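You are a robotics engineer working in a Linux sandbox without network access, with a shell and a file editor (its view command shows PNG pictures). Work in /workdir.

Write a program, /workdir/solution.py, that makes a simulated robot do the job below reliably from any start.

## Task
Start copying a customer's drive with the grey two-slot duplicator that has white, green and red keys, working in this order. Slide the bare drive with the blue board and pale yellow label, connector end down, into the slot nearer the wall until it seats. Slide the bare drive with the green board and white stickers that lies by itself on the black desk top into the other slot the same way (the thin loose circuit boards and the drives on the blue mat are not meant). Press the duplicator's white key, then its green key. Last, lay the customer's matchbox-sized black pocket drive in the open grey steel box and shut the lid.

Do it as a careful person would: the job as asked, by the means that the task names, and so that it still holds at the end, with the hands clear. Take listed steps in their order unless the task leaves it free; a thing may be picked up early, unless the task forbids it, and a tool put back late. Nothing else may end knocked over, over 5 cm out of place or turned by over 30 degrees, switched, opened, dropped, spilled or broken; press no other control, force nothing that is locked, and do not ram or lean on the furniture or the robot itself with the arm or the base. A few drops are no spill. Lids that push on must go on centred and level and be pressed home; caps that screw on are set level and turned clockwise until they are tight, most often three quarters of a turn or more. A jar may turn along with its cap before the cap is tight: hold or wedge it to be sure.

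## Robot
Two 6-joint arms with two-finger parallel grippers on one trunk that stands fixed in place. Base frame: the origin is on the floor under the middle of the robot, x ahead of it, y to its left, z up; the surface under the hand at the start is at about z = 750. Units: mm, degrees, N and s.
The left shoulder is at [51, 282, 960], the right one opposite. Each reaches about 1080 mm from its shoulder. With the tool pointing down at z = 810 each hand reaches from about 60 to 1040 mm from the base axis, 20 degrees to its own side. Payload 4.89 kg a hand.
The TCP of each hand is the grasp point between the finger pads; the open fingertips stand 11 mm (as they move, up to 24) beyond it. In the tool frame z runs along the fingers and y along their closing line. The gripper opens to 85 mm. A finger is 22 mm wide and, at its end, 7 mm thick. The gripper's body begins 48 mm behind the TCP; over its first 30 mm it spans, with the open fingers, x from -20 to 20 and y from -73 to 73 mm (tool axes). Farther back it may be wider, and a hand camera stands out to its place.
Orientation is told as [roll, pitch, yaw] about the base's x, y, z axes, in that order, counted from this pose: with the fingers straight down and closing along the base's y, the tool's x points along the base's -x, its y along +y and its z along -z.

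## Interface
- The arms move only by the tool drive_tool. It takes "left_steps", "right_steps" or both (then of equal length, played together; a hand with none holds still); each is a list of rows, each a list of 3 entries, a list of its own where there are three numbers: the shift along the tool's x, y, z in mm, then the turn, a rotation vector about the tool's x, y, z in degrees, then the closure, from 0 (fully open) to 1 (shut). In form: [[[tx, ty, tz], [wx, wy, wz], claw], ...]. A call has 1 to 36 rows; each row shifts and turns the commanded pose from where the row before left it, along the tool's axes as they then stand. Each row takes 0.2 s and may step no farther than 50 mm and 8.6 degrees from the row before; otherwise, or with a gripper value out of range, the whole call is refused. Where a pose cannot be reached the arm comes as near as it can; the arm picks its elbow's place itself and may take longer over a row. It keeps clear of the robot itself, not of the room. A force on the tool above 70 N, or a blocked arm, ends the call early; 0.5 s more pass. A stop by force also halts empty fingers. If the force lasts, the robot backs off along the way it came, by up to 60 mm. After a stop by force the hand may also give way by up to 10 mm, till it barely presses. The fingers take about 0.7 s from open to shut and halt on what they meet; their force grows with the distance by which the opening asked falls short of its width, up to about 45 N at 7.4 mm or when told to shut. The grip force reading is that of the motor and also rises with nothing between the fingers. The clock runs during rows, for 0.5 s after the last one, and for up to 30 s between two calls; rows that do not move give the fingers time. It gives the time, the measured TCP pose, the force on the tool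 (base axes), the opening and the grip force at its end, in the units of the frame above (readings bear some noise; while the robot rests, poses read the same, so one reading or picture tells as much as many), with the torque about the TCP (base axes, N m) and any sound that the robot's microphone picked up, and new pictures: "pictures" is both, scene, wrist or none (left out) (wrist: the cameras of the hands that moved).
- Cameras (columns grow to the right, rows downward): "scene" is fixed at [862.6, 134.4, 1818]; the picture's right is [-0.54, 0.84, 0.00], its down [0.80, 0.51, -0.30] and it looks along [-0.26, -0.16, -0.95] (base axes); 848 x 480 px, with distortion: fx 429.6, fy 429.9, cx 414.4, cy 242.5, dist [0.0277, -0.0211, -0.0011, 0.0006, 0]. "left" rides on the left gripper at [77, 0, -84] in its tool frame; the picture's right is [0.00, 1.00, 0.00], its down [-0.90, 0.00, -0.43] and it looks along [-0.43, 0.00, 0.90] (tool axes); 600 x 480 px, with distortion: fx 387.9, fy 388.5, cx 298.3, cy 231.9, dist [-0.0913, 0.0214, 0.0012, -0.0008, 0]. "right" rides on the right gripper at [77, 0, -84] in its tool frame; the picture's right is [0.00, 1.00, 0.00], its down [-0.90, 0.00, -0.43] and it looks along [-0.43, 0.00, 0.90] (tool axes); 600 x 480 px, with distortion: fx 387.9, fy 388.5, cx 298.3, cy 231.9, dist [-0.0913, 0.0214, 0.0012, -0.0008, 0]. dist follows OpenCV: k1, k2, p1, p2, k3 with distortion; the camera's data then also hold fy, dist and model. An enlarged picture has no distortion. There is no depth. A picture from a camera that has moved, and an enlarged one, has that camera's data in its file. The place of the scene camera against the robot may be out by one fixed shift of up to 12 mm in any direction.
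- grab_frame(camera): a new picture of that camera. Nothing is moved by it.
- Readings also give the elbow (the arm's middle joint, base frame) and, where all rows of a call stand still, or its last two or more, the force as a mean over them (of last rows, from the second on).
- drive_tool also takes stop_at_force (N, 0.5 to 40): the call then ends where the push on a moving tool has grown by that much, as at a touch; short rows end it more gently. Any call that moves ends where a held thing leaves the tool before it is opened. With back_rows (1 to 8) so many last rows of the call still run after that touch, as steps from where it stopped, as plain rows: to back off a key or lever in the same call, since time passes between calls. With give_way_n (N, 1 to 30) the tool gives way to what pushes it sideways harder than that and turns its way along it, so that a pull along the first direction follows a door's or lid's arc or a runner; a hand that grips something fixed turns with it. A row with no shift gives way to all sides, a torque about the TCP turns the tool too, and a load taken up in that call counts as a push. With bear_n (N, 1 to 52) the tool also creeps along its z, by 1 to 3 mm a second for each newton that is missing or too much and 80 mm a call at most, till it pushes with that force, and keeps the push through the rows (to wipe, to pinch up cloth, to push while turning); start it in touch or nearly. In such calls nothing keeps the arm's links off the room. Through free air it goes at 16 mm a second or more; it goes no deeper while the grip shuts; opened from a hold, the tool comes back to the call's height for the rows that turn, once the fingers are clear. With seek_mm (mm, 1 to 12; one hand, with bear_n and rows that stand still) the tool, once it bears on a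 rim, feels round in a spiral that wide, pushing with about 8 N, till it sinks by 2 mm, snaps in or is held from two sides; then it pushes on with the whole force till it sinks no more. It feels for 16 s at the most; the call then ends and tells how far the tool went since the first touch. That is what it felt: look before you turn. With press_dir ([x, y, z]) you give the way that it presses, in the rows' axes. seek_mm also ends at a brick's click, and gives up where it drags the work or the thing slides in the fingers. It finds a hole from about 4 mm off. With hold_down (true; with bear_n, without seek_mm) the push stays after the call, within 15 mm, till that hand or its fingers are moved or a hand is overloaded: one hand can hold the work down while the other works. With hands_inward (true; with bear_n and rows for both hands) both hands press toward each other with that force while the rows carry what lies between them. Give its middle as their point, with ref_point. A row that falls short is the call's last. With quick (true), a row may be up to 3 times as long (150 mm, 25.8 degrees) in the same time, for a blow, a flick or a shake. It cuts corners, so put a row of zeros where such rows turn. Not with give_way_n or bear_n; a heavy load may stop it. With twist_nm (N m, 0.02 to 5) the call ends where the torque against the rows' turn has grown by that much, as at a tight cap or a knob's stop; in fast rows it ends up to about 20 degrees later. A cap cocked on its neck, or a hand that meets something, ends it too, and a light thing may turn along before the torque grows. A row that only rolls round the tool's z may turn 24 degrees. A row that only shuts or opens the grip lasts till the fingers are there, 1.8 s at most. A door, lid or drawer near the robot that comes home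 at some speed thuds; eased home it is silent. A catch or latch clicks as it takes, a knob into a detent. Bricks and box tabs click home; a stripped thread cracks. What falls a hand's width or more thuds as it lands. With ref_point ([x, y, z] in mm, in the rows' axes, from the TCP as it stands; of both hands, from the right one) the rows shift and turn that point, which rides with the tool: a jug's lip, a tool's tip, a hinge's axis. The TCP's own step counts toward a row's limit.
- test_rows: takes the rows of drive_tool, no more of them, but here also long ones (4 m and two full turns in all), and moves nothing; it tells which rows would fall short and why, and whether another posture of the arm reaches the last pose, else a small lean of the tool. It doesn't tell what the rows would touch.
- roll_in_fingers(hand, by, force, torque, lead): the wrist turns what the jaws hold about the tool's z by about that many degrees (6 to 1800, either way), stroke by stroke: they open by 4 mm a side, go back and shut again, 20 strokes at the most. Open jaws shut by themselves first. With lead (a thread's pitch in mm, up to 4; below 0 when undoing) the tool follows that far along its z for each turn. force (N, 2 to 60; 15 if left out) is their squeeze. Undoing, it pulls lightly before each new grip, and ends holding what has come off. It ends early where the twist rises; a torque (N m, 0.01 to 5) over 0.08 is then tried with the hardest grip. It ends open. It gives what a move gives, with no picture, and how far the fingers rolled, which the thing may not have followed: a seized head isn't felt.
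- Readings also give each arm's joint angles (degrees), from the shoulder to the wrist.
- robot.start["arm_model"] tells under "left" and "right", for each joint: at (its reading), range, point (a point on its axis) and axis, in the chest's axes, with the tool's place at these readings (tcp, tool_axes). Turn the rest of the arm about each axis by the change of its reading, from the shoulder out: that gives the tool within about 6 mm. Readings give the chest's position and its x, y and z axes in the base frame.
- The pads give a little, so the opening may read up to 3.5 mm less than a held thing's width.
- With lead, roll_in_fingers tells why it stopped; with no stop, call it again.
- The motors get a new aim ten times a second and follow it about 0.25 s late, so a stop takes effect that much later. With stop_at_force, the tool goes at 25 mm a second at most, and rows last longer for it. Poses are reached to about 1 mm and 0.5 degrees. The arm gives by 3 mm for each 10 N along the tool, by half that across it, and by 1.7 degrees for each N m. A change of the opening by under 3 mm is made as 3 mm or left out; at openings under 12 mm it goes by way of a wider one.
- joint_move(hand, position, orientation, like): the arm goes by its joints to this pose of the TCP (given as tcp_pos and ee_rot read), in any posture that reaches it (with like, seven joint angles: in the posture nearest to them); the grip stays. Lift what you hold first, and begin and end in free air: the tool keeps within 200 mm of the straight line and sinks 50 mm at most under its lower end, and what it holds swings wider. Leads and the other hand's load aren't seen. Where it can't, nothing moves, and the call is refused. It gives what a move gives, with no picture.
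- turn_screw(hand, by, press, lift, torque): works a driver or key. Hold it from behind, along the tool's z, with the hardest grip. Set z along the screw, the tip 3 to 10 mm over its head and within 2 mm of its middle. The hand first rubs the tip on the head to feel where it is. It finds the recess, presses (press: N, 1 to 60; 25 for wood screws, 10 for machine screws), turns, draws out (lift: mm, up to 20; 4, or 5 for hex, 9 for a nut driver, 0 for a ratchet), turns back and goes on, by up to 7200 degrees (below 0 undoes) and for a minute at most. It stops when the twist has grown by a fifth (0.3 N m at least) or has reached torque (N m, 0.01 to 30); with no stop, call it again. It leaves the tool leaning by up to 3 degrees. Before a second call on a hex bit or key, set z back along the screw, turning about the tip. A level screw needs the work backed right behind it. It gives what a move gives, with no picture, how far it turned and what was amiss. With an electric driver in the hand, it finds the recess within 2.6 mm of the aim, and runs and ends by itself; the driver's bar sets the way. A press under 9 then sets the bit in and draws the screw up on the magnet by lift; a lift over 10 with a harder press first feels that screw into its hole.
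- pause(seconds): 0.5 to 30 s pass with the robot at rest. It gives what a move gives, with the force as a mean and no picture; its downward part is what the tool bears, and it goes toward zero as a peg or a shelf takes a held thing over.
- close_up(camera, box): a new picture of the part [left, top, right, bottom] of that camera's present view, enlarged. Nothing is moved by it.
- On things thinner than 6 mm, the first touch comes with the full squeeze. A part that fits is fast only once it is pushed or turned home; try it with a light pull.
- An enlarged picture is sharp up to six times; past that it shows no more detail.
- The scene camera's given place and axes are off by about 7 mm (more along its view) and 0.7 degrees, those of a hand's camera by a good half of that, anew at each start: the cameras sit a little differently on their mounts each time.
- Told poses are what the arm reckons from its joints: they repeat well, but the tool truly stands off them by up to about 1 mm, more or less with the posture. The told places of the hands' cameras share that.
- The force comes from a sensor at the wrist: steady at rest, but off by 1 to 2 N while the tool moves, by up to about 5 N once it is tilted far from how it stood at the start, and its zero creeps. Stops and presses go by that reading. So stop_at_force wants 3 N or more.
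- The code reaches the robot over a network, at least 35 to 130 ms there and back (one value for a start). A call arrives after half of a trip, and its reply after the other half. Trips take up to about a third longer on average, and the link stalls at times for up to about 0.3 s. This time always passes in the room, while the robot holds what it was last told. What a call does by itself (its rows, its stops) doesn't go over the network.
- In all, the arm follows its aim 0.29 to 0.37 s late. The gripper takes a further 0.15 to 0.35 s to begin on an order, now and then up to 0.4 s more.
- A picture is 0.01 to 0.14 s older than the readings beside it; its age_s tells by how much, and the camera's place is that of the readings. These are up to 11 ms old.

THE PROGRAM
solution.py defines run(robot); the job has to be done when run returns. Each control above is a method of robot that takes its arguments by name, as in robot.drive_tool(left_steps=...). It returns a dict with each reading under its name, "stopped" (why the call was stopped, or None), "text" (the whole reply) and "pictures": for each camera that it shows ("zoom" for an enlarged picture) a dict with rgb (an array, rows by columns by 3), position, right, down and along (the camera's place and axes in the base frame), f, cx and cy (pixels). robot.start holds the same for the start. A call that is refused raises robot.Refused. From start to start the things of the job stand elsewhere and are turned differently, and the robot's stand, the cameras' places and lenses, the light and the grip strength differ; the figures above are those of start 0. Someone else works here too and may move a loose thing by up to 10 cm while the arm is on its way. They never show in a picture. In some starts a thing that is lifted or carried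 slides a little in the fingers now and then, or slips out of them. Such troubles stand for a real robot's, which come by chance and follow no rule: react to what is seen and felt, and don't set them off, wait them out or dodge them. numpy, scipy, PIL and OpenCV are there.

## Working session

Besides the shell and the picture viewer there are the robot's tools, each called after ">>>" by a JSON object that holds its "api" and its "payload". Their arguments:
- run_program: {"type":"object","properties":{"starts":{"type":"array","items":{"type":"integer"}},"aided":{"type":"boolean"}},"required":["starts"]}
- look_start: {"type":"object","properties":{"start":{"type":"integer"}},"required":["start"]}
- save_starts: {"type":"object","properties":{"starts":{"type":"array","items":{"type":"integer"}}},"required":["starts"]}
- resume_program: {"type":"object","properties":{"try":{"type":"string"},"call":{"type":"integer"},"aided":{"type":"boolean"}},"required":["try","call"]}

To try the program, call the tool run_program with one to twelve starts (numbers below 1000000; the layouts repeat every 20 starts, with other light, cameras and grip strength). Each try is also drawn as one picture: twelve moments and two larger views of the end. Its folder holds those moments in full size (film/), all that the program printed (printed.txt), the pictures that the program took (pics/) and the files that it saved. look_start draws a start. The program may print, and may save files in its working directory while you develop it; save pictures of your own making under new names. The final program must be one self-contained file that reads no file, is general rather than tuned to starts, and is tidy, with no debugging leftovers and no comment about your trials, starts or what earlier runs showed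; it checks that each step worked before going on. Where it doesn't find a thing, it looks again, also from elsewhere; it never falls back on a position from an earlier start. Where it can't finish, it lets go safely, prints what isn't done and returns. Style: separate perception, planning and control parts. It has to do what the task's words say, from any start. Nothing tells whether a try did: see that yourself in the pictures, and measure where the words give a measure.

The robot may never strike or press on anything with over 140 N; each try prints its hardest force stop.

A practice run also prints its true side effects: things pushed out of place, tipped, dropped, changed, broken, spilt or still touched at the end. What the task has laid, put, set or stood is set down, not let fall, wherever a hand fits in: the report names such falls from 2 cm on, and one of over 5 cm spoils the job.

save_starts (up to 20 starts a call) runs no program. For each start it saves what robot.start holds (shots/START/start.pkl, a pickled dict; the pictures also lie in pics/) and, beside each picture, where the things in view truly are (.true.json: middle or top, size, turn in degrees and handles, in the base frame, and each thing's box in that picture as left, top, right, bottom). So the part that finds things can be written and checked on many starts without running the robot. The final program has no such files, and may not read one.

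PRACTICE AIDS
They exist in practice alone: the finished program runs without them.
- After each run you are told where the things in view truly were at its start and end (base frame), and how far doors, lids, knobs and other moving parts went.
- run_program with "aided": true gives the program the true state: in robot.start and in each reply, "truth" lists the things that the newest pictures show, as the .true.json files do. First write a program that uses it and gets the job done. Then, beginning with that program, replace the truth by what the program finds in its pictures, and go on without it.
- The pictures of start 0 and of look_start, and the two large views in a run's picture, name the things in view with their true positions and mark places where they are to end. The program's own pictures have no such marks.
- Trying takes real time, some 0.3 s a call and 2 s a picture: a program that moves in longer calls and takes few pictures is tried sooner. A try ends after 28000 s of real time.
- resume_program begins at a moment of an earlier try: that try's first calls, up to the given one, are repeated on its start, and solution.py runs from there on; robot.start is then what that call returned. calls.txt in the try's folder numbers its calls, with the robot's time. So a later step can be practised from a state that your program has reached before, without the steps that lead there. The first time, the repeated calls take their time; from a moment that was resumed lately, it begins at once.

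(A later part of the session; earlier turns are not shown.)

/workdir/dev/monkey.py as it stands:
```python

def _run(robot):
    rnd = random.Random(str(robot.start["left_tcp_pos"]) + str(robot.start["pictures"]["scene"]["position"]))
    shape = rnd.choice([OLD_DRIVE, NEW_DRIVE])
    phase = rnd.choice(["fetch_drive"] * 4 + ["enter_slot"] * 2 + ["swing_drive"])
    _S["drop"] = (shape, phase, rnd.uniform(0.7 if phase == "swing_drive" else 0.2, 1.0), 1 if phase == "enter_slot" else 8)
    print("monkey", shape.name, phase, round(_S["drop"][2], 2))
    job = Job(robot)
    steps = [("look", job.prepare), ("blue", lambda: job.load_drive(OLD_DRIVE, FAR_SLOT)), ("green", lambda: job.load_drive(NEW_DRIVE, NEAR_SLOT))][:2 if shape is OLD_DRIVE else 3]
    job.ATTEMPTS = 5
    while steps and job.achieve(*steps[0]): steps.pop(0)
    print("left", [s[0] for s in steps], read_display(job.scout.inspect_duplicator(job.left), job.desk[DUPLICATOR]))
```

```bash
cd /workdir; ls; wc -l src/*.py dev/monkey.py; cat build.sh; cat src/a_head.py src/b_cam.py
```

```text
build.sh
dev
pics
runs
shots
solution.py
src
src_v1
src_v2
start0
tab.py
   78 src/a_head.py
  101 src/b_cam.py
  290 src/c_shape.py
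  130 src/d_see.py
  326 src/e_plan.py
  265 src/f_hand.py
  381 src/g_job.py
   87 src/z_dev.py
   12 dev/monkey.py
 1670 total
#!/bin/sh
cd /workdir
cat src/[a-g]_*.py > solution.py
[ "$1" = final ] || cat src/z_dev.py >> solution.py
python -c "exec(open('solution.py').read())" && rm -f log.txt && wc -l solution.py
"""Load and start a drive duplicator, then put a pocket drive away in a steel box.

Lengths are in mm, angles in degrees and forces in N. A pose is a 4x4 matrix in the base frame.
"""
import itertools
from collections import namedtuple
from contextlib import suppress

import cv2
import numpy as np
from scipy.optimize import least_squares, minimize
from scipy.spatial.transform import Rotation

DESK = 750.0


# ======================================================================================
# Geometry
# ======================================================================================

def shift(x=0.0, y=0.0, z=0.0):
    pose = np.eye(4)
    pose[:3, 3] = x, y, z
    return pose


def turn(x=0.0, y=0.0, z=0.0):
    """The pose turned by this rotation vector."""
    pose = np.eye(4)
    pose[:3, :3] = Rotation.from_rotvec([x, y, z], degrees=True).as_matrix()
    return pose


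def nudge(step):
    """The pose of a step: three shifts, then a rotation vector."""
    return shift(*step[:3]) @ turn(*step[3:])


def step_between(start, end):
    """The step, in the axes of start, that leads from start to end."""
    change = np.linalg.inv(start) @ end
    return np.r_[change[:3, 3], Rotation.from_matrix(change[:3, :3]).as_rotvec(degrees=True)]


def apart(first, second):
    """Distance and angle between two poses."""
    step = step_between(first, second)
    return np.linalg.norm(step[:3]), np.linalg.norm(step[3:])


def is_near(first, second, distance, angle):
    between = apart(first, second)
    return between[0] < distance and between[1] < angle


def carry(pose, points):
    """Points given in the pose's own frame, in the frame that the pose is given in."""
    return np.asarray(points, float) @ pose[:3, :3].T + pose[:3, 3]


def raised(pose, height):
    return shift(z=height) @ pose


def at_height(pose, height):
    return raised(pose, height - pose[2, 3])


def level(position, yaw):
    return shift(*position) @ turn(z=yaw)


def yaw_of(pose):
    return np.degrees(np.arctan2(pose[1, 0], pose[0, 0]))


def unit(vectors):
    return vectors / np.maximum(np.linalg.norm(vectors, axis=-1, keepdims=True), 1e-9)


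# ======================================================================================
# Perception
# ======================================================================================

class View:
    """A picture with its camera. The mount is a step that corrects the camera's told place."""

    def __init__(self, picture, mount=np.zeros(6)):
        self.rgb = picture["rgb"]
        self.lab = cv2.cvtColor(self.rgb.astype(np.float32) / 255, cv2.COLOR_RGB2Lab)
        self.told = shift(*picture["position"])
        axes = np.c_[picture["right"], picture["down"], picture["along"]]
        self.told[:3, :3] = Rotation.from_matrix(axes).as_matrix()
        self.pose = self.told @ nudge(mount)
        self.focal = np.array([picture["f"], picture.get("fy", picture["f"])])
        self.middle = np.array([picture["cx"], picture["cy"]])
        self.distortion = np.array(picture.get("dist", np.zeros(5)), float)
        self.clear = np.zeros(self.rgb.shape[:2], np.uint8)
        self.clear[2:-2, 2:-2] = 1

    def project(self, points):
        """Pixels of points; those behind or far beside the camera come out off the picture."""
        local = (points - self.pose[:3, 3]) @ self.pose[:3, :3]
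        depth = np.maximum(local[..., 2], 1e-3)
        x, y = np.clip(local[..., 0] / depth, -1.5, 1.5), np.clip(local[..., 1] / depth, -1.5, 1.5)
        k1, k2, p1, p2, k3 = self.distortion
        r2 = x * x + y * y
        radial = 1 + r2 * (k1 + r2 * (k2 + r2 * k3))
        bent = np.stack([x * radial + 2 * p1 * x * y + p2 * (r2 + 2 * x * x),
                         y * radial + 2 * p2 * x * y + p1 * (r2 + 2 * y * y)], -1)
        return bent * self.focal + self.middle

    def rays(self, pixels):
        """Unit directions of pixels in the camera's own axes."""
        matrix = np.diag([*self.focal, 1.0])
        matrix[:2, 2] = self.middle
        flat = cv2.undistortPoints(np.float64(pixels).reshape(-1, 1, 2), matrix, self.distortion)
        return unit(np.c_[flat.reshape(-1, 2), np.ones(len(flat))])

    def scale(self, point):
        """Pixels per mm at a point."""
        return self.focal[0] / max((point - self.pose[:3, 3]) @ self.pose[:3, 2], 1.0)

    def hide(self, corners):
        """Leave out of account what lies behind the body with these corners."""
        cv2.fillConvexPoly(self.clear, cv2.convexHull(np.int32(self.project(corners))), 0)

    def shows(self, pixels):
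        return cv2.remap(self.clear, pixels.astype(np.float32), None, cv2.INTER_NEAREST) > 0

    def colours(self, pixels):
        """Lab colours at a two-dimensional array of pixels."""
        return cv2.remap(self.lab, pixels.astype(np.float32), None, cv2.INTER_LINEAR,
                         borderMode=cv2.BORDER_REPLICATE)

    def flatten(self, pose, half, grain):
        """The pose's XY plane as seen from straight above; columns run along X, rows along Y."""
        return self.colours(self.project(carry(pose, lattice(half, grain))))


def lattice(half, grain):
    """The middles of square cells that cover a level rectangle with these half sizes."""
    counts = [2 * int(round(size / grain)) for size in half]
    x, y = np.meshgrid(*[(np.arange(count) - (count - 1) / 2) * grain for count in counts])
    return np.stack([x, y, 0 * x], -1)


def calibrate_mount(views):
    """The mount error of a hand camera that makes its rays to common features meet, or None."""
    sift = cv2.SIFT_create(contrastThreshold=0.015)
    features = [sift.detectAndCompute(cv2.cvtColor(view.rgb, cv2.COLOR_RGB2GRAY), None) for view in views]

    def misses(mount, first, second, rays, others):
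        one, two = first.told @ nudge(mount), second.told @ nudge(mount)
        rays, others, base = rays @ one[:3, :3].T, others @ two[:3, :3].T, two[:3, 3] - one[:3, 3]
        across = np.cross(rays, others)
        sine = np.maximum(np.linalg.norm(across, axis=1), 1e-6)
        reach = np.sum(np.cross(base, others) * across, axis=1) / sine ** 2
        return across @ base / sine, one[2, 3] + reach * rays[:, 2], sine

    pairs = []
    for i, j in itertools.combinations(range(len(views)), 2):
        found = cv2.BFMatcher().knnMatch(features[i][1], features[j][1], k=2)
        found = [best for best, second in found if best.distance < 0.7 * second.distance]
        if len(found) >= 8:
            rays = views[i].rays([features[i][0][match.queryIdx].pt for match in found])
            others = views[j].rays([features[j][0][match.trainIdx].pt for match in found])
            miss, height, sine = misses(np.zeros(6), views[i], views[j], rays, others)
            good = (np.abs(miss) < 20) & (np.abs(height - DESK - 20) < 70) & (sine > 0.1)
            if good.sum() >= 6:
                pairs.append((views[i], views[j], rays[good][:150], others[good][:150]))
    if len(pairs) < 4:
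        return None

    def residuals(mount):
        return np.concatenate([misses(mount, *pair)[0] for pair in pairs] + [mount / [3, 3, 3, 0.3, 0.3, 0.3]])

    result = least_squares(residuals, np.zeros(6), loss="soft_l1", f_scale=0.3)
    return result.x if np.median(np.abs(result.fun)) < 1.0 else None
```

```bash
cd /workdir; cat src/c_shape.py
```

```text
def to_lab(rgb):
    return cv2.cvtColor(np.float32([[rgb]]) / 255, cv2.COLOR_RGB2Lab)[0, 0]


def oblong(x0, x1, y0, y1, z0=0.0, z1=None):
    """Corners, counterclockwise; the side at x0 lies at height z0, that at x1 at z1."""
    z1 = z0 if z1 is None else z1
    return [(x0, y0, z0), (x1, y0, z1), (x1, y1, z1), (x0, y1, z0)]


def disc(x, y, radius):
    return [(x + radius * np.cos(a), y + radius * np.sin(a), 0.0) for a in np.arange(12) * np.pi / 6]


def outline(*corners):
    return [(x, y, 0.0) for x, y in corners]


def block(x, y, z):
    """The corners of a block with these ranges."""
    return np.array(list(itertools.product(x, y, z)), float)


def edge_samples(corners, closed=True, spacing=2.5):
    """Points along the sides of a polygon, clear of its corners, and the sides' directions."""
    corners = np.array(corners, float)
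    points, directions = [], []
    for start, end in list(zip(corners, np.roll(corners, -1, 0)))[:len(corners) - (not closed)]:
        count = max(1, int(np.linalg.norm(end - start) / spacing) - 1)
        points += [start + (end - start) * (i + 1) / (count + 1) for i in range(count)]
        directions += [unit(end - start)] * count
    return np.array(points), np.array(directions)


# Points on edges, the edges' directions, and the change of colour from an edge's left to its right.
# A change of zero stands for any change.
Edges = namedtuple("Edges", "points directions contrasts")


def plain_edges(corners, closed=False, spacing=4.0):
    points, directions = edge_samples(corners, closed, spacing)
    return Edges(points, directions, np.zeros_like(points))


def moved_edges(pose, edges):
    return Edges(carry(pose, edges.points), edges.directions @ pose[:3, :3].T, edges.contrasts)


def joined_edges(*parts):
    return Edges(*map(np.concatenate, zip(*parts)))


class Shape:
    """The top face of a thing, painted as coloured patches round its middle.

    Patches have sharp edges, smudges (such as lettering) have none. For the search, grain is the size
    of a cell, and shading that is broader than detail is left out. A thing that can be turned over has
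    a second shape as its back.
    """
    FINE = 0.25
    DESK_COLOUR = (75, 75, 77)

    def __init__(self, name, height, half, grain, detail, least_likeness, patches, smudges=(), more_edges=(),
                 back=None):
        self.name, self.height, self.half = name, height, np.array(half)
        self.grain, self.detail, self.least_likeness = grain, detail, least_likeness
        self.back, self.over = back, shift(z=-height) @ turn(x=180)
        x, y, _ = np.concatenate([corners for _, corners in patches]).T
        self.corners = block((x.min(), x.max()), (y.min(), y.max()), (-height, 0))
        self.length, self.width = np.ptp(x), np.ptp(y)
        painted = self.paint(patches)
        self.edges = joined_edges(*[self.patch_edges(painted, corners) for _, corners in patches], *more_edges)
        painted = self.paint([*patches, *smudges])
        self.spots = lattice(half, grain)
        self.colours = cv2.resize(painted, self.spots.shape[1::-1], interpolation=cv2.INTER_AREA)
        self.template = self.pattern(self.colours)

    def paint(self, patches):
        canvas = np.full(lattice(self.half, self.FINE).shape, to_lab(self.DESK_COLOUR), np.float32)
        for colour, corners in patches:
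            cv2.fillPoly(canvas, [self.cells(np.array(corners))], to_lab(colour).tolist())
        return canvas

    def cells(self, points):
        return np.int32((points[:, :2] + self.half) / self.FINE)

    def patch_edges(self, painted, corners):
        points, directions = edge_samples(corners)
        rightward = 0.6 * np.cross(directions, [0, 0, 1])
        right, left = (painted[tuple(self.cells(points + side * rightward).T[::-1])] for side in (1, -1))
        change = np.linalg.norm(right - left, axis=1)
        contrasts = unit(right - left) * (change > 10)[:, None]
        return Edges(points[change > 4], directions[change > 4], contrasts[change > 4])

    def pattern(self, lab):
        """A flattened picture, reduced to what tells this shape from others under any light."""
        smooth = cv2.GaussianBlur(lab, (0, 0), 0.8)
        relief = smooth[..., 0] - cv2.GaussianBlur(smooth[..., 0], (0, 0), self.detail / self.grain)
        knee = 0.6 * self.detail
        return np.dstack([knee * np.tanh(relief / knee), smooth[..., 1], smooth[..., 2]])

    def face_toward(self, view, pose):
        """The face that the camera sees of the thing at this pose, and that face's pose in the thing's frame."""
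        from_behind = (view.pose - pose)[:3, 3] @ pose[:3, 2] < 0
        return (self.back, self.over) if self.back and from_behind else (self, np.eye(4))


BLACK, DARK, WHITE, GOLD = (18, 18, 20), (62, 62, 64), (235, 236, 235), (200, 165, 85)
CONNECTOR = [(DARK, oblong(44.0, 49.8, -27.0, 19.1)),
             (GOLD, oblong(45.6, 49.8, -8.1, 16.1)), (GOLD, oblong(45.6, 49.8, -24.6, -12.0))]
CONNECTOR_PINS = [((150, 185, 185), oblong(39.6, 43.1, -8.1, 16.1)),
                  ((150, 185, 185), oblong(39.6, 43.1, -24.6, -12.0))]

# A drive's frame: on its board's face, X toward the connector. Both drives have the same kind of cover.
COVER = Shape("drive cover", 9.5, (54, 40), 2.0, 25, 0.7, [
    (WHITE, oblong(-34.8, 49.8, -34.6, 34.6)), ((50, 115, 180), oblong(-49.5, -34.8, -34.6, 34.6))],
    [((130, 165, 205), oblong(-44.5, -38.5, -30, 12)), ((95, 95, 95), oblong(-29.5, -14.5, -30, -2)),
     ((175, 175, 175), oblong(-29.5, -14.5, -2, 12.5)), ((185, 185, 185), oblong(-10.5, -6, -30, 19)),
     ((140, 140, 140), oblong(26.3, 38.8, -24, 24))])
OLD_DRIVE = Shape("blue drive", 9.5, (54, 40), 2.0, 25, 0.7, [
    ((185, 185, 190), oblong(-49.8, 49.8, -35, 35)),
    ((45, 130, 180), oblong(-16.2, 44.9, -33, 33)),
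    *CONNECTOR,
    (DARK, oblong(12.1, 29.9, -6.9, 8.9)), (DARK, oblong(15.9, 26, 13.7, 30.5)),
    (DARK, oblong(-8.1, 1.9, 11.4, 21.1)),
    ((220, 205, 145), outline((-35, 25.6), (-26.4, -28), (-9.6, -25.4), (-18.1, 28.2)))], CONNECTOR_PINS, back=COVER)
NEW_DRIVE = Shape("green drive", 9.5, (54, 40), 2.0, 25, 0.7, [
    ((60, 61, 62), oblong(-49.8, 49.8, -35, 35)),
    ((65, 155, 95), outline((45.9, -33), (45.9, 33), (-47.4, 33), (-47.4, 1.9), (-31.6, -2), (-17.6, -11.7),
                            (-16.4, -22.2), (-8.4, -27.2), (-6.4, -33))),
    *CONNECTOR,
    (WHITE, oblong(2.2, 21.4, 13.4, 26.6)), (WHITE, oblong(-21, -7.8, -2, 32.2)),
    (WHITE, oblong(-48.9, -34.8, -26.6, -6.5)), (WHITE, oblong(24.4, 29, -22.4, -17.9)),
    ((200, 180, 172), disc(7.7, 0, 11.4)), (WHITE, disc(-25.9, -19, 3.5))], CONNECTOR_PINS, back=COVER)

# The pocket drive's frame: on the middle of its body, X toward the plug.
POCKET_BACK = Shape("pocket drive's back", 10.0, (32, 19), 1.0, 8, 0.5, [
    ((28, 28, 30), oblong(-21.4, 21.4, -15, 15)), ((64, 64, 72), oblong(-20.2, 20.2, -13.8, 13.8)),
    ((200, 195, 192), oblong(21.4, 28.2, -2.6, 6, -2))])
POCKET_DRIVE = Shape("pocket drive", 10.0, (32, 19), 1.0, 8, 0.5, [
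    ((115, 114, 115), oblong(-21.4, 21.4, -15, 15)),
    ((25, 28, 28), oblong(-19.2, 19.2, -12.9, 12.9)),
    ((68, 72, 78), oblong(-9, 8.2, -9.2, 9.8)),
    ((160, 155, 148), oblong(21.4, 27.6, -6, 2.6, -2))],
    [((115, 98, 80), oblong(-18, -14.2, -10, 11)), ((140, 144, 148), oblong(-2.2, 2, -6, 6.5)),
     ((50, 70, 58), oblong(-12, -9.5, -12.5, 12.5)), ((42, 60, 50), oblong(10.5, 12.5, -12.5, 8))], back=POCKET_BACK)

# The duplicator's frame: on the middle of its top, X from the keys toward the wall.
FAR_SLOT, NEAR_SLOT, SLOT_DEPTH = 28.0, -6.0, 36.0
KEY_X, KEY_TOP, WHITE_KEY, GREEN_KEY, RED_KEY = -35.0, 3.0, 44.0, 0.0, -44.0
LETTERING = (150, 152, 152)
DUPLICATOR = Shape("duplicator", 58.0, (56, 80), 2.0, 25, 0.7, [
    ((60, 63, 67), oblong(-52, 52, -75, 75)),
    *[(BLACK, oblong(x - 6.2, x + 6.2, -36.6, 36.6)) for x in (FAR_SLOT, NEAR_SLOT)],
    *[(colour, oblong(KEY_X - 7, KEY_X + 7, y - 11, y + 11, 0.5, 2.5))
      for colour, y in ((WHITE, WHITE_KEY), ((55, 170, 90), GREEN_KEY), ((230, 65, 50), RED_KEY))]],
    [*[(LETTERING, oblong(-21.5, -16.5, y - 12, y + 12)) for y in (WHITE_KEY, GREEN_KEY, RED_KEY)],
     *[(LETTERING, oblong(x - 2.5, x + 2.5, 39.5, 70.5)) for x in (FAR_SLOT, NEAR_SLOT)],
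     ((110, 112, 114), oblong(9.5, 13.5, -45, 45)), ((115, 125, 135), oblong(40.5, 46.5, -20, 20))])

# The box's frame: in the middle of its rim, X toward the hinge. The lid's frame: on the hinge, X toward the tab.
BOX_FLOOR, HINGE_X, TAB_REACH, LID_OPEN = -27.5, 70.0, 150.0, 110.0
LID_EDGES = plain_edges(outline((1, 49), (139, 49), (139, 14.5), (TAB_REACH, 14.5),
                                (TAB_REACH, -14.5), (139, -14.5), (139, -49), (1, -49)))


def lid_pose(angle):
    """The lid's frame in the box's."""
    return shift(HINGE_X, 0, 4.5) @ turn(z=180) @ turn(y=-angle)


BOX = Shape("steel box", 30.5, (76, 56), 1.5, 4, 0.45, [
    ((140, 145, 152), oblong(-70, 70, -50, 50)), ((60, 64, 70), oblong(-67.8, 67.8, -47.8, 47.8)),
    ((140, 145, 152), oblong(-68, -59, -20, 20, -2))], more_edges=[moved_edges(lid_pose(LID_OPEN), LID_EDGES)])
SHUT_BOX = Shape("shut box", 37.0, (86, 56), 2.0, 8, 0.7, [
    ((125, 135, 145), oblong(-69, 69, -49, 49)), ((130, 140, 150), oblong(-80, -69, -14.5, 14.5)),
    ((200, 200, 200), disc(-50, 0, 10.2))],
    [((120, 120, 120), disc(-50, 0, 5)), ((165, 170, 178), oblong(-27.5, -23, -35, 36)),
     ((185, 190, 195), oblong(4, 11, -35, 36))])


def edge_responses(view, edges, pose, reach):
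    """Edge strength across each edge in view, pixel by pixel up to reach on either side."""
    points = carry(pose, edges.points)
    pixels = view.project(points)
    along = unit(view.project(carry(pose, edges.points + edges.directions)) - pixels)
    across = np.c_[-along[:, 1], along[:, 0]]
    shown = view.shows(pixels[:, None])[:, 0]
    places = pixels[:, None] + np.arange(-reach - 1, reach + 2)[None, :, None] * across[:, None]
    spread = max(1.0, 0.7 * view.scale(pose[:3, 3]))
    profile = np.mean([view.colours(places + side * spread * along[:, None]) for side in (-1, 0, 1)], axis=0)
    change = profile[:, 2:] - profile[:, :-2]
    strength = np.where(edges.contrasts.any(axis=1)[:, None], np.einsum("ijk,ik->ij", change, edges.contrasts),
                        np.linalg.norm(change * [1, 0.5, 0.5], axis=2))
    return shown, pixels, across, strength


def edge_offsets(view, edges, pose, reach):
    """For each edge point the most likely edge within reach: its offset in pixels and a weight from 0 to 1."""
    shown, pixels, across, strength = edge_responses(view, edges, pose, reach + 1)
    before, middle, after = strength[:, :-2], strength[:, 1:-1], strength[:, 2:]
    offsets = np.arange(-reach, reach + 1)
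    peaks = np.where((middle >= before) & (middle >= after), np.maximum(middle, 0), 0)
    best = np.argmax(np.sqrt(peaks) * np.exp(-0.5 * (offsets / reach) ** 2), axis=1)
    before, middle, after, peak = (values[np.arange(len(best)), best] for values in (before, middle, after, peaks))
    fraction = np.clip(0.5 * (after - before) / np.maximum(2 * middle - before - after, 1e-3), -0.5, 0.5)
    return shown, pixels, across, offsets[best] + fraction, shown * np.clip((peak - 1.5) / 3, 0, 1)


# A fitted pose, the share of the edges in view that were found there, and the share that was in view.
Fit = namedtuple("Fit", "pose support shown")
ON_DESK, FROM_AFAR, ANYHOW = (20, 20, 2, 0.3, 0.3, 10), (20, 20, 10, 0.5, 0.5, 10), (20, 20, 20, 10, 10, 10)


def fit(view, edges, guess, freedom, reach):
    """Draw a model onto the picture's edges. Freedom tells how far each part of a step may stray."""
    pose, scale = guess, view.scale(guess[:3, 3])
    tolerance = max(0.8, 0.5 * scale)
    for shrink in (1, 1, 0.7, 0.5, 0.35, 0.25):
        span = int(np.ceil(max(2 * tolerance, reach * shrink * scale)))
        shown, pixels, across, offsets, weights = edge_offsets(view, edges, pose, span)
        slopes = np.stack([np.sum((view.project(carry(pose @ nudge(0.1 * axis), edges.points)) - pixels) * across, 1)
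                           for axis in np.eye(6)], 1) / 0.1
        stiffness = np.diag((3 * tolerance / np.asarray(freedom, float)) ** 2)
        strayed, step = step_between(guess, pose), np.zeros(6)
        for softness in (span / 2, span / 3, span / 4, span / 4):
            robust = weights / (1 + ((offsets - slopes @ step) / softness) ** 2) ** 2
            step = np.linalg.solve(slopes.T * robust @ slopes + stiffness,
                                   slopes.T * robust @ offsets - stiffness @ strayed)
        pose = pose @ nudge(step)
    found = weights * (np.abs(offsets - slopes @ step) < tolerance)
    return Fit(pose, found.sum() / max(shown.sum(), 1), shown.mean())


def likeness(view, shape, pose):
    """How well the picture's pattern at this pose agrees with the shape's, from -1 to 1."""
    pixels = view.project(carry(pose, shape.spots))
    shown = view.shows(pixels)
    if shown.mean() < 0.15:
        return 0.0
    seen, meant = shape.pattern(view.colours(pixels))[shown], shape.template[shown]
    return float(unit((seen - seen.mean(0)).ravel()) @ unit((meant - meant.mean(0)).ravel()))


def likeliest_near(view, shape, guess):
    """The pose, however tilted, in the guess's neighbourhood at which the picture looks most like the shape."""
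    sight = unit((guess - view.pose)[:3, 3])

    def varied(change):
        return shift(*15 * change[0] * sight) @ guess @ nudge(change[1:] @ [[3, 0, 0, 0, 0, 0], [0, 3, 0, 0, 0, 0],
                                                                            [0, 0, 0, 12, 0, 0], [0, 0, 0, 0, 12, 0],
                                                                            [0, 0, 0, 0, 0, 4]])

    options = {"initial_simplex": np.eye(7, 6) - 0.15, "maxfev": 250}
    return varied(minimize(lambda change: -likeness(view, shape, varied(change)), np.zeros(6),
                           method="Nelder-Mead", options=options).x)


def matches(view, shape, plane, radius, coarseness=1):
    """Scores and poses in a plane, within radius of its origin, where the picture looks like the shape."""
    def shrunk(image, times):
        return cv2.resize(image, None, fx=1 / times, fy=1 / times, interpolation=cv2.INTER_AREA)

    grain = shape.grain * coarseness
    half = grain * np.ceil((radius + np.linalg.norm(shape.half)) / grain)
    flat = shrunk(shape.pattern(shrunk(view.flatten(plane, (half, half), shape.grain / 2), 2)), coarseness)
    template, size = shrunk(shape.template, coarseness), len(flat)
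    for yaw in np.linspace(0, 360, int(2.2 * np.linalg.norm(shape.half) / grain), endpoint=False):
        turned = cv2.warpAffine(flat, cv2.getRotationMatrix2D(((size - 1) / 2,) * 2, yaw, 1), (size, size))
        scores = np.nan_to_num(cv2.matchTemplate(turned, template, cv2.TM_CCOEFF_NORMED), posinf=0)
        peaks = (scores == cv2.dilate(scores, np.ones((9, 9)))) & (scores > 0.15 * coarseness) & (scores < 0.99)
        axes = plane @ turn(z=yaw)
        for row, column in np.argwhere(peaks):
            place = (np.array([column, row]) - (np.array(scores.shape[::-1]) - 1) / 2) * grain
            if np.hypot(*place) < radius:
                yield scores[row, column], axes @ shift(*place)


def best_distinct(view, hits, count):
    """The best scoring poses in view that differ from each other."""
    poses = []
    for _, pose in sorted(hits, key=lambda hit: -hit[0]):
        known = any(is_near(pose, other, 12, 25) for other in poses)
        if not known and view.shows(view.project(pose[None, None, :3, 3])).all():
            poses.append(pose)
        if len(poses) == count:
            break
    return poses
```

```bash
cd /workdir; cat src/d_see.py
```

```text
def is_off_the_mat(view, shape, pose):
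    """Whether the ground round a thing lacks the strong colour of the blue mat."""
    ring, _ = edge_samples(oblong(*(np.outer(shape.half + 12, [-1, 1]).ravel())))
    colours = view.colours(view.project(carry(level([*pose[:2, 3], DESK], yaw_of(pose)), ring))[None])[0]
    return np.median(np.hypot(colours[:, 1], colours[:, 2])) < 27


def confirm(view, shape, guess, freedom=ON_DESK, expected=False):
    """The thing's pose close to the guess, with a score; the pose is None if the thing is not there.

    Less proof is asked where the thing is expected, since such views are close, slanted and partly hidden.
    """
    face, over = shape.face_toward(view, guess)
    rough = fit(view, face.edges, guess @ over, freedom, reach=5.0)
    result = fit(view, face.edges, rough.pose, freedom, reach=2.0)
    alike = likeness(view, face, result.pose)
    sure = alike > face.least_likeness * (0.7 if expected else 1) and result.support > 0.45 and result.shown > 0.25
    return (result.pose @ over if sure else None), alike * result.support * result.shown


def surest(found):
    """The pose with the best score among those that were confirmed, or None."""
    found = [(pose, score) for pose, score in found if pose is not None]
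    return max(found, key=lambda entry: entry[1])[0] if found else None


def bottom_of(shape, pose):
    return carry(pose, shape.corners)[:, 2].min()


def lies_flat(shape, pose):
    return carry(pose, shape.corners)[:, 2].max() < DESK + shape.height + 4


def laid_flat(shape, pose):
    """The pose made level on the desk, with the same face up."""
    lying = level([*pose[:2, 3], DESK + shape.height], yaw_of(pose))
    return lying if pose[2, 2] > 0 else lying @ shape.over


def locate(view, shape, middle, radius, freedom=ON_DESK, expected=False):
    """The pose of a thing where it lies face up on the desk within radius of the middle, or None."""
    guesses = best_distinct(view, matches(view, shape, shift(*middle, DESK + shape.height), radius), 6)
    guesses += [guess @ turn(z=180) for guess in guesses[:2]]
    pose = surest(confirm(view, shape, guess, freedom, expected) for guess in guesses
                  if is_off_the_mat(view, shape, guess))
    return None if pose is None else laid_flat(shape, pose)


def locate_fallen(view, shape, middle, radius):
    """The pose of a thing that may lie, lean or stand in any way near the middle, or None."""
    def may_rest(pose):
        return -20 < bottom_of(shape, pose) - DESK < DUPLICATOR.height + 20

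    def search(planes, reach, coarseness, count):
        for face, over in ((shape, np.eye(4)), (shape.back, shape.over)):
            hits = sorted((hit for plane in planes for hit in matches(view, face, plane, reach, coarseness)),
                          key=lambda hit: -hit[0])
            for guess in best_distinct(view, (hit for hit in hits[:600] if may_rest(hit[1])), count):
                guess = likeliest_near(view, face, guess) @ over
                if may_rest(guess) and is_off_the_mat(view, shape, guess):
                    yield confirm(view, shape, guess, ANYHOW)

    pose = surest(search([shift(*middle, DESK + shape.height)], radius, 1, 3))
    if pose is not None:
        return pose
    centre = shift(*middle, DESK + 30)
    slopes = [np.eye(4)] + [turn(z=heading) @ turn(y=tilt) for tilt in (35, 65, 90) for heading in range(0, 360, 45)]
    planes = [centre @ slope @ shift(z=offset) for slope in slopes for offset in (-90, -55, -20, 15, 50, 85)
              if unit((view.pose - centre)[:3, 3]) @ slope[:3, 2] > 0.5]
    return surest(search(planes, 1.4 * shape.length, 2, 12))


def locate_drive_near(view, shape, guesses):
    """The pose of a drive that is held or stands in a slot, starting from the most fitting guess, or None."""
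    face, over = shape.face_toward(view, guesses[0])
    guess = max(guesses, key=lambda pose: likeness(view, face, pose @ over))
    return confirm(view, shape, guess, (6, 4, 5, 1.5, 6, 1.5), expected=True)[0]


def has_moved(view, shape, pose):
    """Whether enough of a thing's place is in view to tell that its edges are no longer there."""
    result = fit(view, shape.edges, pose, ON_DESK, reach=4.0)
    return result.shown > 0.25 and (result.support < 0.45 or apart(result.pose, pose)[0] > 6)


def holds_pocket_drive(view, box):
    """Whether something with sharp contrasts, such as the pocket drive, lies on the box's plain floor."""
    lab = view.flatten(box @ shift(z=BOX_FLOOR + 5), (50, 32), 0.5)
    steepness = np.hypot(*np.gradient(cv2.GaussianBlur(lab[..., 0], (0, 0), 1.0)))
    return np.sum(steepness > 2.0) > 1000


def lid_angle(view, box):
    """How far the raised lid stands open, or None if it cannot be made out."""
    def strength(angle):
        shown, _, _, responses = edge_responses(view, LID_EDGES, box @ lid_pose(angle), 2)
        return np.sum(shown * np.minimum(responses.max(axis=1), 8))

    angle = max(np.arange(70, 120, 0.5), key=strength)
    result = fit(view, LID_EDGES, box @ lid_pose(angle), [2, 2, 2, 0.5, 1, 0.5], reach=2.0)
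    return angle if result.support > 0.4 and result.shown > 0.5 else None


def word_pattern(lit):
    """The lit part of a mask, brought to one size and blurred, for comparing words."""
    left, top, width, height = cv2.boundingRect(lit)
    word = cv2.resize(np.float32(lit[top:top + height, left:left + width]), (140, 24), interpolation=cv2.INTER_AREA)
    word = cv2.GaussianBlur(word, (0, 0), 2.0)
    return unit((word - word.mean()).ravel())


def read_display(view, duplicator):
    """The first word on the duplicator's display, or None if it is none of the known ones."""
    lab = view.flatten(duplicator @ shift(-52, 0, -20) @ turn(y=90) @ turn(z=-90), (50, 11), 0.25)
    glow = lab[..., 0] - lab[..., 1]
    lit = np.uint8(glow > max(40, 0.65 * np.percentile(glow, 98)))
    _, _, stats, _ = cv2.connectedComponentsWithStats(lit)
    letters = sorted((left, left + width, height) for left, _, width, height, _ in stats[1:] if height > 20)
    if not letters:
        return None
    ends = [end for (_, end, height), (start, _, _) in zip(letters, letters[1:]) if start - end > 0.3 * height]
    seen = word_pattern(lit[:, letters[0][0]:min([*ends, letters[-1][1]])].copy())
    scores = {word: seen @ word_pattern(cv2.putText(np.zeros((90, 400), np.uint8), word, (10, 70),
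                                                    cv2.FONT_HERSHEY_SIMPLEX, 2, 1, 7))
              for word in ("STANDBY", "READY", "CLONING", "CLONED")}
    word = max(scores, key=scores.get)
    return word if scores[word] > 0.4 else None
```

```bash
cd /workdir; cat src/e_plan.py
```

```text
# ======================================================================================
# Planning
# ======================================================================================

FULL_GAP, FINGER_HALF_WIDTH = 85.3, 11.0
CAMERA_PLACE, CAMERA_AXIS = np.array([77.0, 0.0, -84.0]), np.array([-0.43, 0.0, 0.903])
TRAVEL_HEIGHT = 1000.0
POINTING_DOWN = turn(y=180)
OPEN_GAPS = {OLD_DRIVE: 81.0, NEW_DRIVE: 81.0, POCKET_DRIVE: 46.0}
DRIVE_LIFTS, POCKET_LIFT = (25.0, 85.0, 140.0), 48.0
STAGING_X = -165.0
LID_GAP, LID_OVERLAP = 36.0, 14.0

# Places on the desk (x, and y toward the hand's own side) with the yaw, tilt and roll to view them with.
CALIBRATION_LOOKS = ((600, 130, 0, 0, 0), (770, -20, 0, 0, 0), (820, 40, 0, 22, 0), (680, 0, -55, -12, 0),
                     (660, 100, 15, 22, 180), (790, 30, 15, 45, 180))

# Tool poses to go through, later ones that only have to be in reach, and what was chosen to arrive at them.
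Plan = namedtuple("Plan", "goals further choice", defaults=((), None))
# A held thing and its pose in the tool's frame.
Load = namedtuple("Load", "shape pose")


# The hand and its paths

def tool_axes(yaw=0.0, tilt=0.0, roll=0.0):
    """Fingers that lean by tilt from straight down toward yaw. At roll 0 the camera trails, at 180 it leads."""
    return turn(z=yaw) @ turn(y=-tilt) @ POINTING_DOWN @ turn(z=roll)


def fingertip(gap):
    """How far the fingertips stand beyond the TCP; they move on an arc as they close."""
    return np.sqrt(57.15 ** 2 - (gap / 2 - 4.9) ** 2) - 32.0


def finger_bodies(gap):
    """Corners of the two fingers and their links, in the tool's frame."""
    for side in (-1, 1):
        yield block((-13, 13), side * (gap / 2 + np.array([0, 11])), (-30, fingertip(gap) + 2))
        yield block((-21, 21), side * (gap / 2 + np.array([0, 35])), (-50, fingertip(gap) - 33))


def holding(load, pose):
    """The tool pose that brings the load to this pose."""
    return pose @ np.linalg.inv(load.pose)


def touching(point, tilt):
    """The tool pose that sets the lowest edge of the shut, leaning fingertips on the origin of a level pose."""
    return point @ tool_axes(0, tilt) @ shift(-FINGER_HALF_WIDTH * np.sign(tilt), 0, -fingertip(0))


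def viewpoint(target, axes, distance):
    """The tool pose from which the camera looks at the target over this distance."""
    return shift(*target) @ axes @ shift(*-(CAMERA_PLACE + distance * CAMERA_AXIS))


def overlook(target, axes):
    """The tool pose at travel height from which the camera looks at the target."""
    below = viewpoint(target, axes, 0)[2, 3]
    return viewpoint(target, axes, (below - TRAVEL_HEIGHT) / (axes[2, :3] @ CAMERA_AXIS))


def backed_off(tool, distance):
    """The tool pose drawn back along the camera's line of sight."""
    return tool @ shift(*-distance * CAMERA_AXIS)


def line(start, end, stride, angle, long_way=False):
    """Poses along the straight line to the end. The tool's axis swings over directly; it rolls either way round."""
    change = np.linalg.inv(start) @ end
    normal = np.cross([0, 0, 1], change[:3, 2])
    swing = unit(normal) * np.degrees(np.arctan2(np.linalg.norm(normal), change[2, 2]))
    roll = yaw_of(turn(*-swing) @ change)
    roll -= long_way * np.copysign(360, roll)
    count = max(np.linalg.norm(change[:3, 3]) / stride, np.linalg.norm([*swing, roll]) / angle, 1)
    return [start @ shift(*part * change[:3, 3]) @ turn(*part * swing) @ turn(z=part * roll)
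            for part in np.linspace(0, 1, int(np.ceil(count)) + 1)[1:]]


def course(start, goals, stride, angle, long_way=False):
    """The start and the poses that lead through the goals; only the first leg may roll the long way round."""
    poses = [start]
    for leg, goal in enumerate(goals):
        poses += line(poses[-1], goal, stride, angle, long_way and leg == 0)
    return poses


# Keeping clear

# A block to stay clear of: the pose of its middle, and its half sizes.
Obstacle = namedtuple("Obstacle", "pose half")


def obstacle(pose, x, y, z):
    """The block with these ranges in the pose's frame."""
    return Obstacle(pose @ shift(*np.mean([x, y, z], axis=1)), np.ptp([x, y, z], axis=1) / 2)


def obstacles_of(shape, pose):
    """Blocks that fill a thing. The duplicator brings along the room taken by the lamp, monitor and bottle by it."""
    if shape is BOX:
        walls = [obstacle(pose, (66 * side, 70 * side), (-50, 50), (-30, 3)) for side in (-1, 1)]
        walls += [obstacle(pose, (-70, 70), (46 * side, 50 * side), (-30, 3)) for side in (-1, 1)]
        return [*walls, obstacle(pose, (-70, -58), (-20, 20), (-3, 1)),
                obstacle(pose @ lid_pose(LID_OPEN), (0, TAB_REACH + 5), (-58, 58), (-10, 10))]
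    if shape is DUPLICATOR:
        abreast = shift(y=pose[1, 3])
        return [obstacle(pose, (-52, 52), (-75, 75), (-shape.height, -3)),
                obstacle(pose, (KEY_X - 7, KEY_X + 7), (RED_KEY - 11, WHITE_KEY + 11), (-3, KEY_TOP)),
                obstacle(abreast @ shift(925, -428) @ turn(z=45), (-68, 68), (-68, 68), (1075, 1195)),
                obstacle(abreast, (785, 1200), (300, 900), (965, 1400)),
                obstacle(abreast, (990, 1100), (165, 280), (DESK, 1030))]
    return [obstacle(pose, *zip(shape.corners.min(axis=0), shape.corners.max(axis=0)))]


def finger_balls(gap):
    """Balls (x, y, z, radius) that fill the fingers and their links, in the tool's frame."""
    tip = fingertip(gap)
    pads = [(x, side * (gap / 2 + 3.5), tip - back, 4.5) for x in (-7, 7) for side in (-1, 1) for back in (4, 18)]
    links = [(0, side * (gap / 2 + out), tip - back, radius)
             for side in (-1, 1) for out, back, radius in ((8, 45, 13), (12, 70, 20))]
    return pads + links


def load_balls(load):
    """Balls that fill a held thing, in the tool's frame."""
    radius = load.shape.height / 2
    x, y, _ = np.linspace(load.shape.corners.min(axis=0) + radius, load.shape.corners.max(axis=0) - radius, 7).T
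    return [(*middle, radius) for middle in carry(load.pose, block(x, y, [-radius]))]


def arm_balls(tool, outward):
    """Balls that fill the gripper's body, its camera, the wrist joints and the forearm's end, in the base frame."""
    body = carry(tool, [(0, 0, -back) for back in (95, 135, 175, 215)])
    camera, wrist = carry(tool, [CAMERA_PLACE - 12 * CAMERA_AXIS, (0, 0, -242)])
    leftward = unit(np.cross([0, 0, 1], wrist - [51, 282 * outward, 0]))
    joint = wrist + 100 * unit(np.cross(leftward, tool[:3, 2]))
    return np.c_[[*body, camera, wrist, joint, joint + 127 * outward * leftward], [45, 45, 45, 45, 30, 55, 55, 82]]


class Room:
    """Tells where one arm can be. The fingers and their load may touch the desk; the rest stays over its clutter."""
    MARGIN, FINGER_FLOOR, ARM_FLOOR = 2.0, DESK - 3, DESK + 23

    def __init__(self, obstacles, outward, gap, load=None):
        self.frames = np.reshape([pose for pose, _ in obstacles], (-1, 4, 4))
        self.halves = np.reshape([half for _, half in obstacles], (-1, 1, 3))
        self.outward = outward
        self.riding = np.array(finger_balls(gap) + (load_balls(load) if load else []))

    def distances(self, tool):
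        """How far each ball is from the desk and from each obstacle."""
        arm = arm_balls(tool, self.outward)
        middles = np.r_[carry(tool, self.riding[:, :3]), arm[:, :3]]
        floors = np.repeat([self.FINGER_FLOOR, self.ARM_FLOOR], [len(self.riding), len(arm)])
        beyond = np.abs((middles - self.frames[:, None, :3, 3]) @ self.frames[:, :3, :3]) - self.halves
        outside = np.linalg.norm(np.maximum(beyond, 0), axis=2) + np.minimum(beyond.max(axis=2), 0)
        return np.vstack([middles[:, 2] - floors, outside]) - np.r_[self.riding[:, 3], arm[:, 3]]

    def admits(self, tool):
        return self.distances(tool).min() > self.MARGIN

    def lets_pass(self, poses):
        """Whether the arm can follow these poses. What is close at the first one only has to come no closer."""
        least = np.minimum(self.distances(poses[0]) - 0.5, self.MARGIN)
        return all(np.all(self.distances(pose) > least) for pose in poses[:0:-1])


# Gripping and carrying

# The fingers lean by tilt toward the thing's X, and come from its face or from its back.
Grip = namedtuple("Grip", "tilt roll from_back")


def grips(tilts, sides=(False, True)):
    """The grips with these tilts in which the camera leads, so that it sees the side that the fingers come from."""
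    return [Grip(tilt, roll, from_back) for tilt in tilts for from_back in sides for roll in (0, 180)
            if tilt == 0 or (tilt > 0) == (roll == 180)]


SLOT_GRIPS = grips((35, 42, 55, 70), sides=[False])
ALL_GRIPS = grips((0, 20, -20, 35, -35, 45, -45, 70, -70, 90, -90))


def grasp(shape, pose, grip, gap):
    """The tool pose with the fingers on both long sides of a thing, over its whole thickness."""
    face = pose @ shape.over if grip.from_back else pose
    along = -0.26 * shape.length * (grip.tilt / 90) ** 3
    rise = FINGER_HALF_WIDTH * abs(np.sin(np.radians(grip.tilt))) if abs(grip.tilt) <= 45 else shape.height / 2
    tips = face @ shift(along, 0, rise - shape.height)
    return tips @ tool_axes(0, grip.tilt, grip.roll) @ shift(z=-fingertip(gap))


def gripped(shape, grip):
    """The load that this grip makes of a thing."""
    return Load(shape, np.linalg.inv(grasp(shape, np.eye(4), grip, shape.width)))


def grip_plans(shape, pose, grip, onward=()):
    """Plans to come down on a thing with this grip, such that the hand could then take it through the onward poses."""
    tool, load = grasp(shape, pose, grip, OPEN_GAPS[shape]), gripped(shape, grip)
    post = backed_off(tool, 110 if lies_flat(shape, pose) else 60)
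    rest = [holding(load, later) for later in onward[1:]]
    for swing in low_routes(load, tool, onward[:1], DRIVE_LIFTS[0]) if onward else [[]]:
        for lead in (raised(post, 40), at_height(post, TRAVEL_HEIGHT)):
            yield Plan([lead, post, tool], swing + rest, (grip, onward))


def slipped_poses(tool, load):
    """Poses to which a held thing may have slid or pivoted between the finger pads."""
    return [tool @ shift(z=8) @ turn(y=angle) @ shift(z=-8) @ load.pose @ shift(along, 0, across)
            for angle in range(-24, 25, 6) for along in range(-16, 17, 4) for across in (-4, 0, 4)]


def low_routes(load, start, stops, lift):
    """Two series of tool poses that carry a load, this high over the desk, above the poses that are its stops.

    The load does all its turning on the way to the first stop, one way round or the other.
    """
    def lifted(pose, height):
        return holding(load, raised(pose, DESK + height - bottom_of(load.shape, pose)))

    origin = start @ load.pose
    first_lift = max(lift, bottom_of(load.shape, origin) - DESK + 12)
    first, last = (Rotation.from_matrix((tool @ POINTING_DOWN)[:3, :3]).as_euler("ZXY", degrees=True)
                   for tool in (start, holding(load, stops[0])))
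    short = (last - first + 180) % 360 - 180
    for change in (short, short - [np.copysign(360, short[0]), 0, 0]):
        route = []
        for part in np.linspace(0, 1, 7):
            yaw, cant, pitch = first + part * change
            pose = turn(z=yaw) @ turn(x=cant) @ turn(y=pitch) @ POINTING_DOWN @ load.pose
            pose[:3, 3] = (origin + part * (stops[0] - origin))[:3, 3]
            route.append(lifted(pose, first_lift + part * (lift - first_lift)))
        yield route + [lifted(stop, lift) for stop in stops[1:]]


def drag_plans(shape, pose, clearing, obstacles):
    """Plans to set the shut fingertips on a thing and slide it away from obstacles and toward a clear place."""
    def merit(way):
        room = Room(obstacles, 1, OPEN_GAPS[shape])
        distances = room.distances(shift(*way) @ grasp(shape, pose, ALL_GRIPS[0], OPEN_GAPS[shape]))
        return distances[1:, :len(room.riding)].min(initial=20) - 0.2 * apart(shift(*way) @ pose, clearing)[0]

    best = max((carry(turn(z=yaw), (40, 0, 0)) for yaw in range(0, 360, 30)), key=merit)
    top = shift(*carry(pose, (0, 0, -shape.height / 2))) @ shift(z=shape.height / 2)
    for tilt, yaw in itertools.product((0, 20, 35), (0, 45, -45, 90, -90)):
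        touch = touching(top @ turn(z=yaw), tilt)
        yield Plan([raised(touch, 120), raised(touch, 60)], [touch, shift(*best) @ touch])


# The duplicator

def staging_place(duplicator):
    """The pose of a drive that lies before the duplicator, ready to be taken with leaning fingers."""
    return duplicator @ shift(STAGING_X, 0, OLD_DRIVE.height - DUPLICATOR.height)


def drive_in_slot(duplicator, slot, height):
    """The pose of a drive in line with a slot, board to the front, its connector at this height over the top."""
    middle = shift(slot - OLD_DRIVE.height / 2, 0, height + OLD_DRIVE.length / 2)
    return duplicator @ middle @ turn(y=90) @ turn(x=180)


def way_into_slot(duplicator, slot, grip):
    """A drive's poses: before the duplicator with the hand upright, upright itself, over the slot, and seated."""
    return [staging_place(duplicator) @ shift(-15) @ turn(z=180) @ turn(y=grip.tilt),
            *[drive_in_slot(duplicator, *place) for place in ((-110, 18), (slot, 16), (slot, -SLOT_DEPTH))]]


def better_places(duplicator, drive):
    """Resting poses before the duplicator that bring a drive closer to being taken to its slot, the best first."""
    lying, standing = staging_place(duplicator), drive_in_slot(duplicator, STAGING_X, -DUPLICATOR.height)
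    for place in (lying, standing, standing @ OLD_DRIVE.over, lying @ OLD_DRIVE.over):
        if is_near(drive, place, 90, 12):
            return
        yield place
        yield shift(*-70 * duplicator[:3, 1]) @ place


def key_touch(duplicator, key):
    return touching(duplicator @ shift(KEY_X, key, KEY_TOP), 48)


# The box

def box_lookouts(box):
    """Tool poses from which the camera sees the box with its lid past the fingers, from either side."""
    return [box @ shift(50, side * 31, 255) @ tool_axes(side * 90) for side in (1, -1)]


def box_plans(load, start, box):
    """Plans to carry a thing low, round the lid and over a wall, and to lay it on the middle of the box's floor."""
    lying = laid_flat(load.shape, start @ load.pose)
    detours = [[], [(0, 120)], [(0, -120)], [(110, 150), (0, 120)], [(110, -150), (0, -120)]]
    for yaw, detour in itertools.product(sorted(range(-150, 181, 30), key=abs), detours):
        stops = [shift(*(box @ shift(*place) - lying)[:2, 3]) @ lying @ turn(z=yaw) for place in (*detour, (0, 0))]
        laid = raised(stops[-1], BOX.height + BOX_FLOOR)
        for route in low_routes(load, start, stops, POCKET_LIFT):
            yield Plan([*route, holding(load, laid)], choice=laid)


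def lid_cage(box, angle, lean, sideways, roll):
    """The tool pose with the lid's tab loosely between the fingers while the lid stands at this angle.

    The rear finger pushes the lid over; from there on the lid rests on the front finger. The hand
    leans toward the box's front as the lid comes down, by lean in the end, and to the side by sideways.
    """
    tilt = np.interp(angle, [0, 30, 80, LID_OPEN], [lean, lean, 8, -10])
    cant = np.interp(angle, [30, 80], [sideways, 0])
    aside = np.interp(angle, [60, 100], [LID_GAP / 2 - 1, 0])
    overlap = LID_OVERLAP - FINGER_HALF_WIDTH * abs(np.sin(np.radians(cant)))
    tab = box @ shift(*(lid_pose(angle) @ shift(TAB_REACH))[:3, 3])
    return tab @ tool_axes(0, tilt) @ turn(x=cant) @ shift(-aside, 0, overlap - fingertip(LID_GAP)) @ turn(z=roll)


def lid_plans(box, angle):
    """Plans to go along the lid's arc until it is nearly shut, out from under the tab, and away."""
    leans = ((35, 0), (28, 0), (30, 25), (30, -25), (20, 0), (20, 25), (20, -25), (12, 0))
    for (lean, sideways), roll in itertools.product(leans, (90, -90)):
        arc = [lid_cage(box, part, lean, sideways, roll) for part in (*np.linspace(angle, 8, 11), 1.5)]
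        free = shift(*-(5 + LID_OVERLAP * np.sin(np.radians(lean))) * box[:3, 0]) @ arc[-1]
        yield Plan([at_height(arc[0], TRAVEL_HEIGHT)], [*arc, free, raised(shift(*-5 * box[:3, 0]) @ free, 50)])
```

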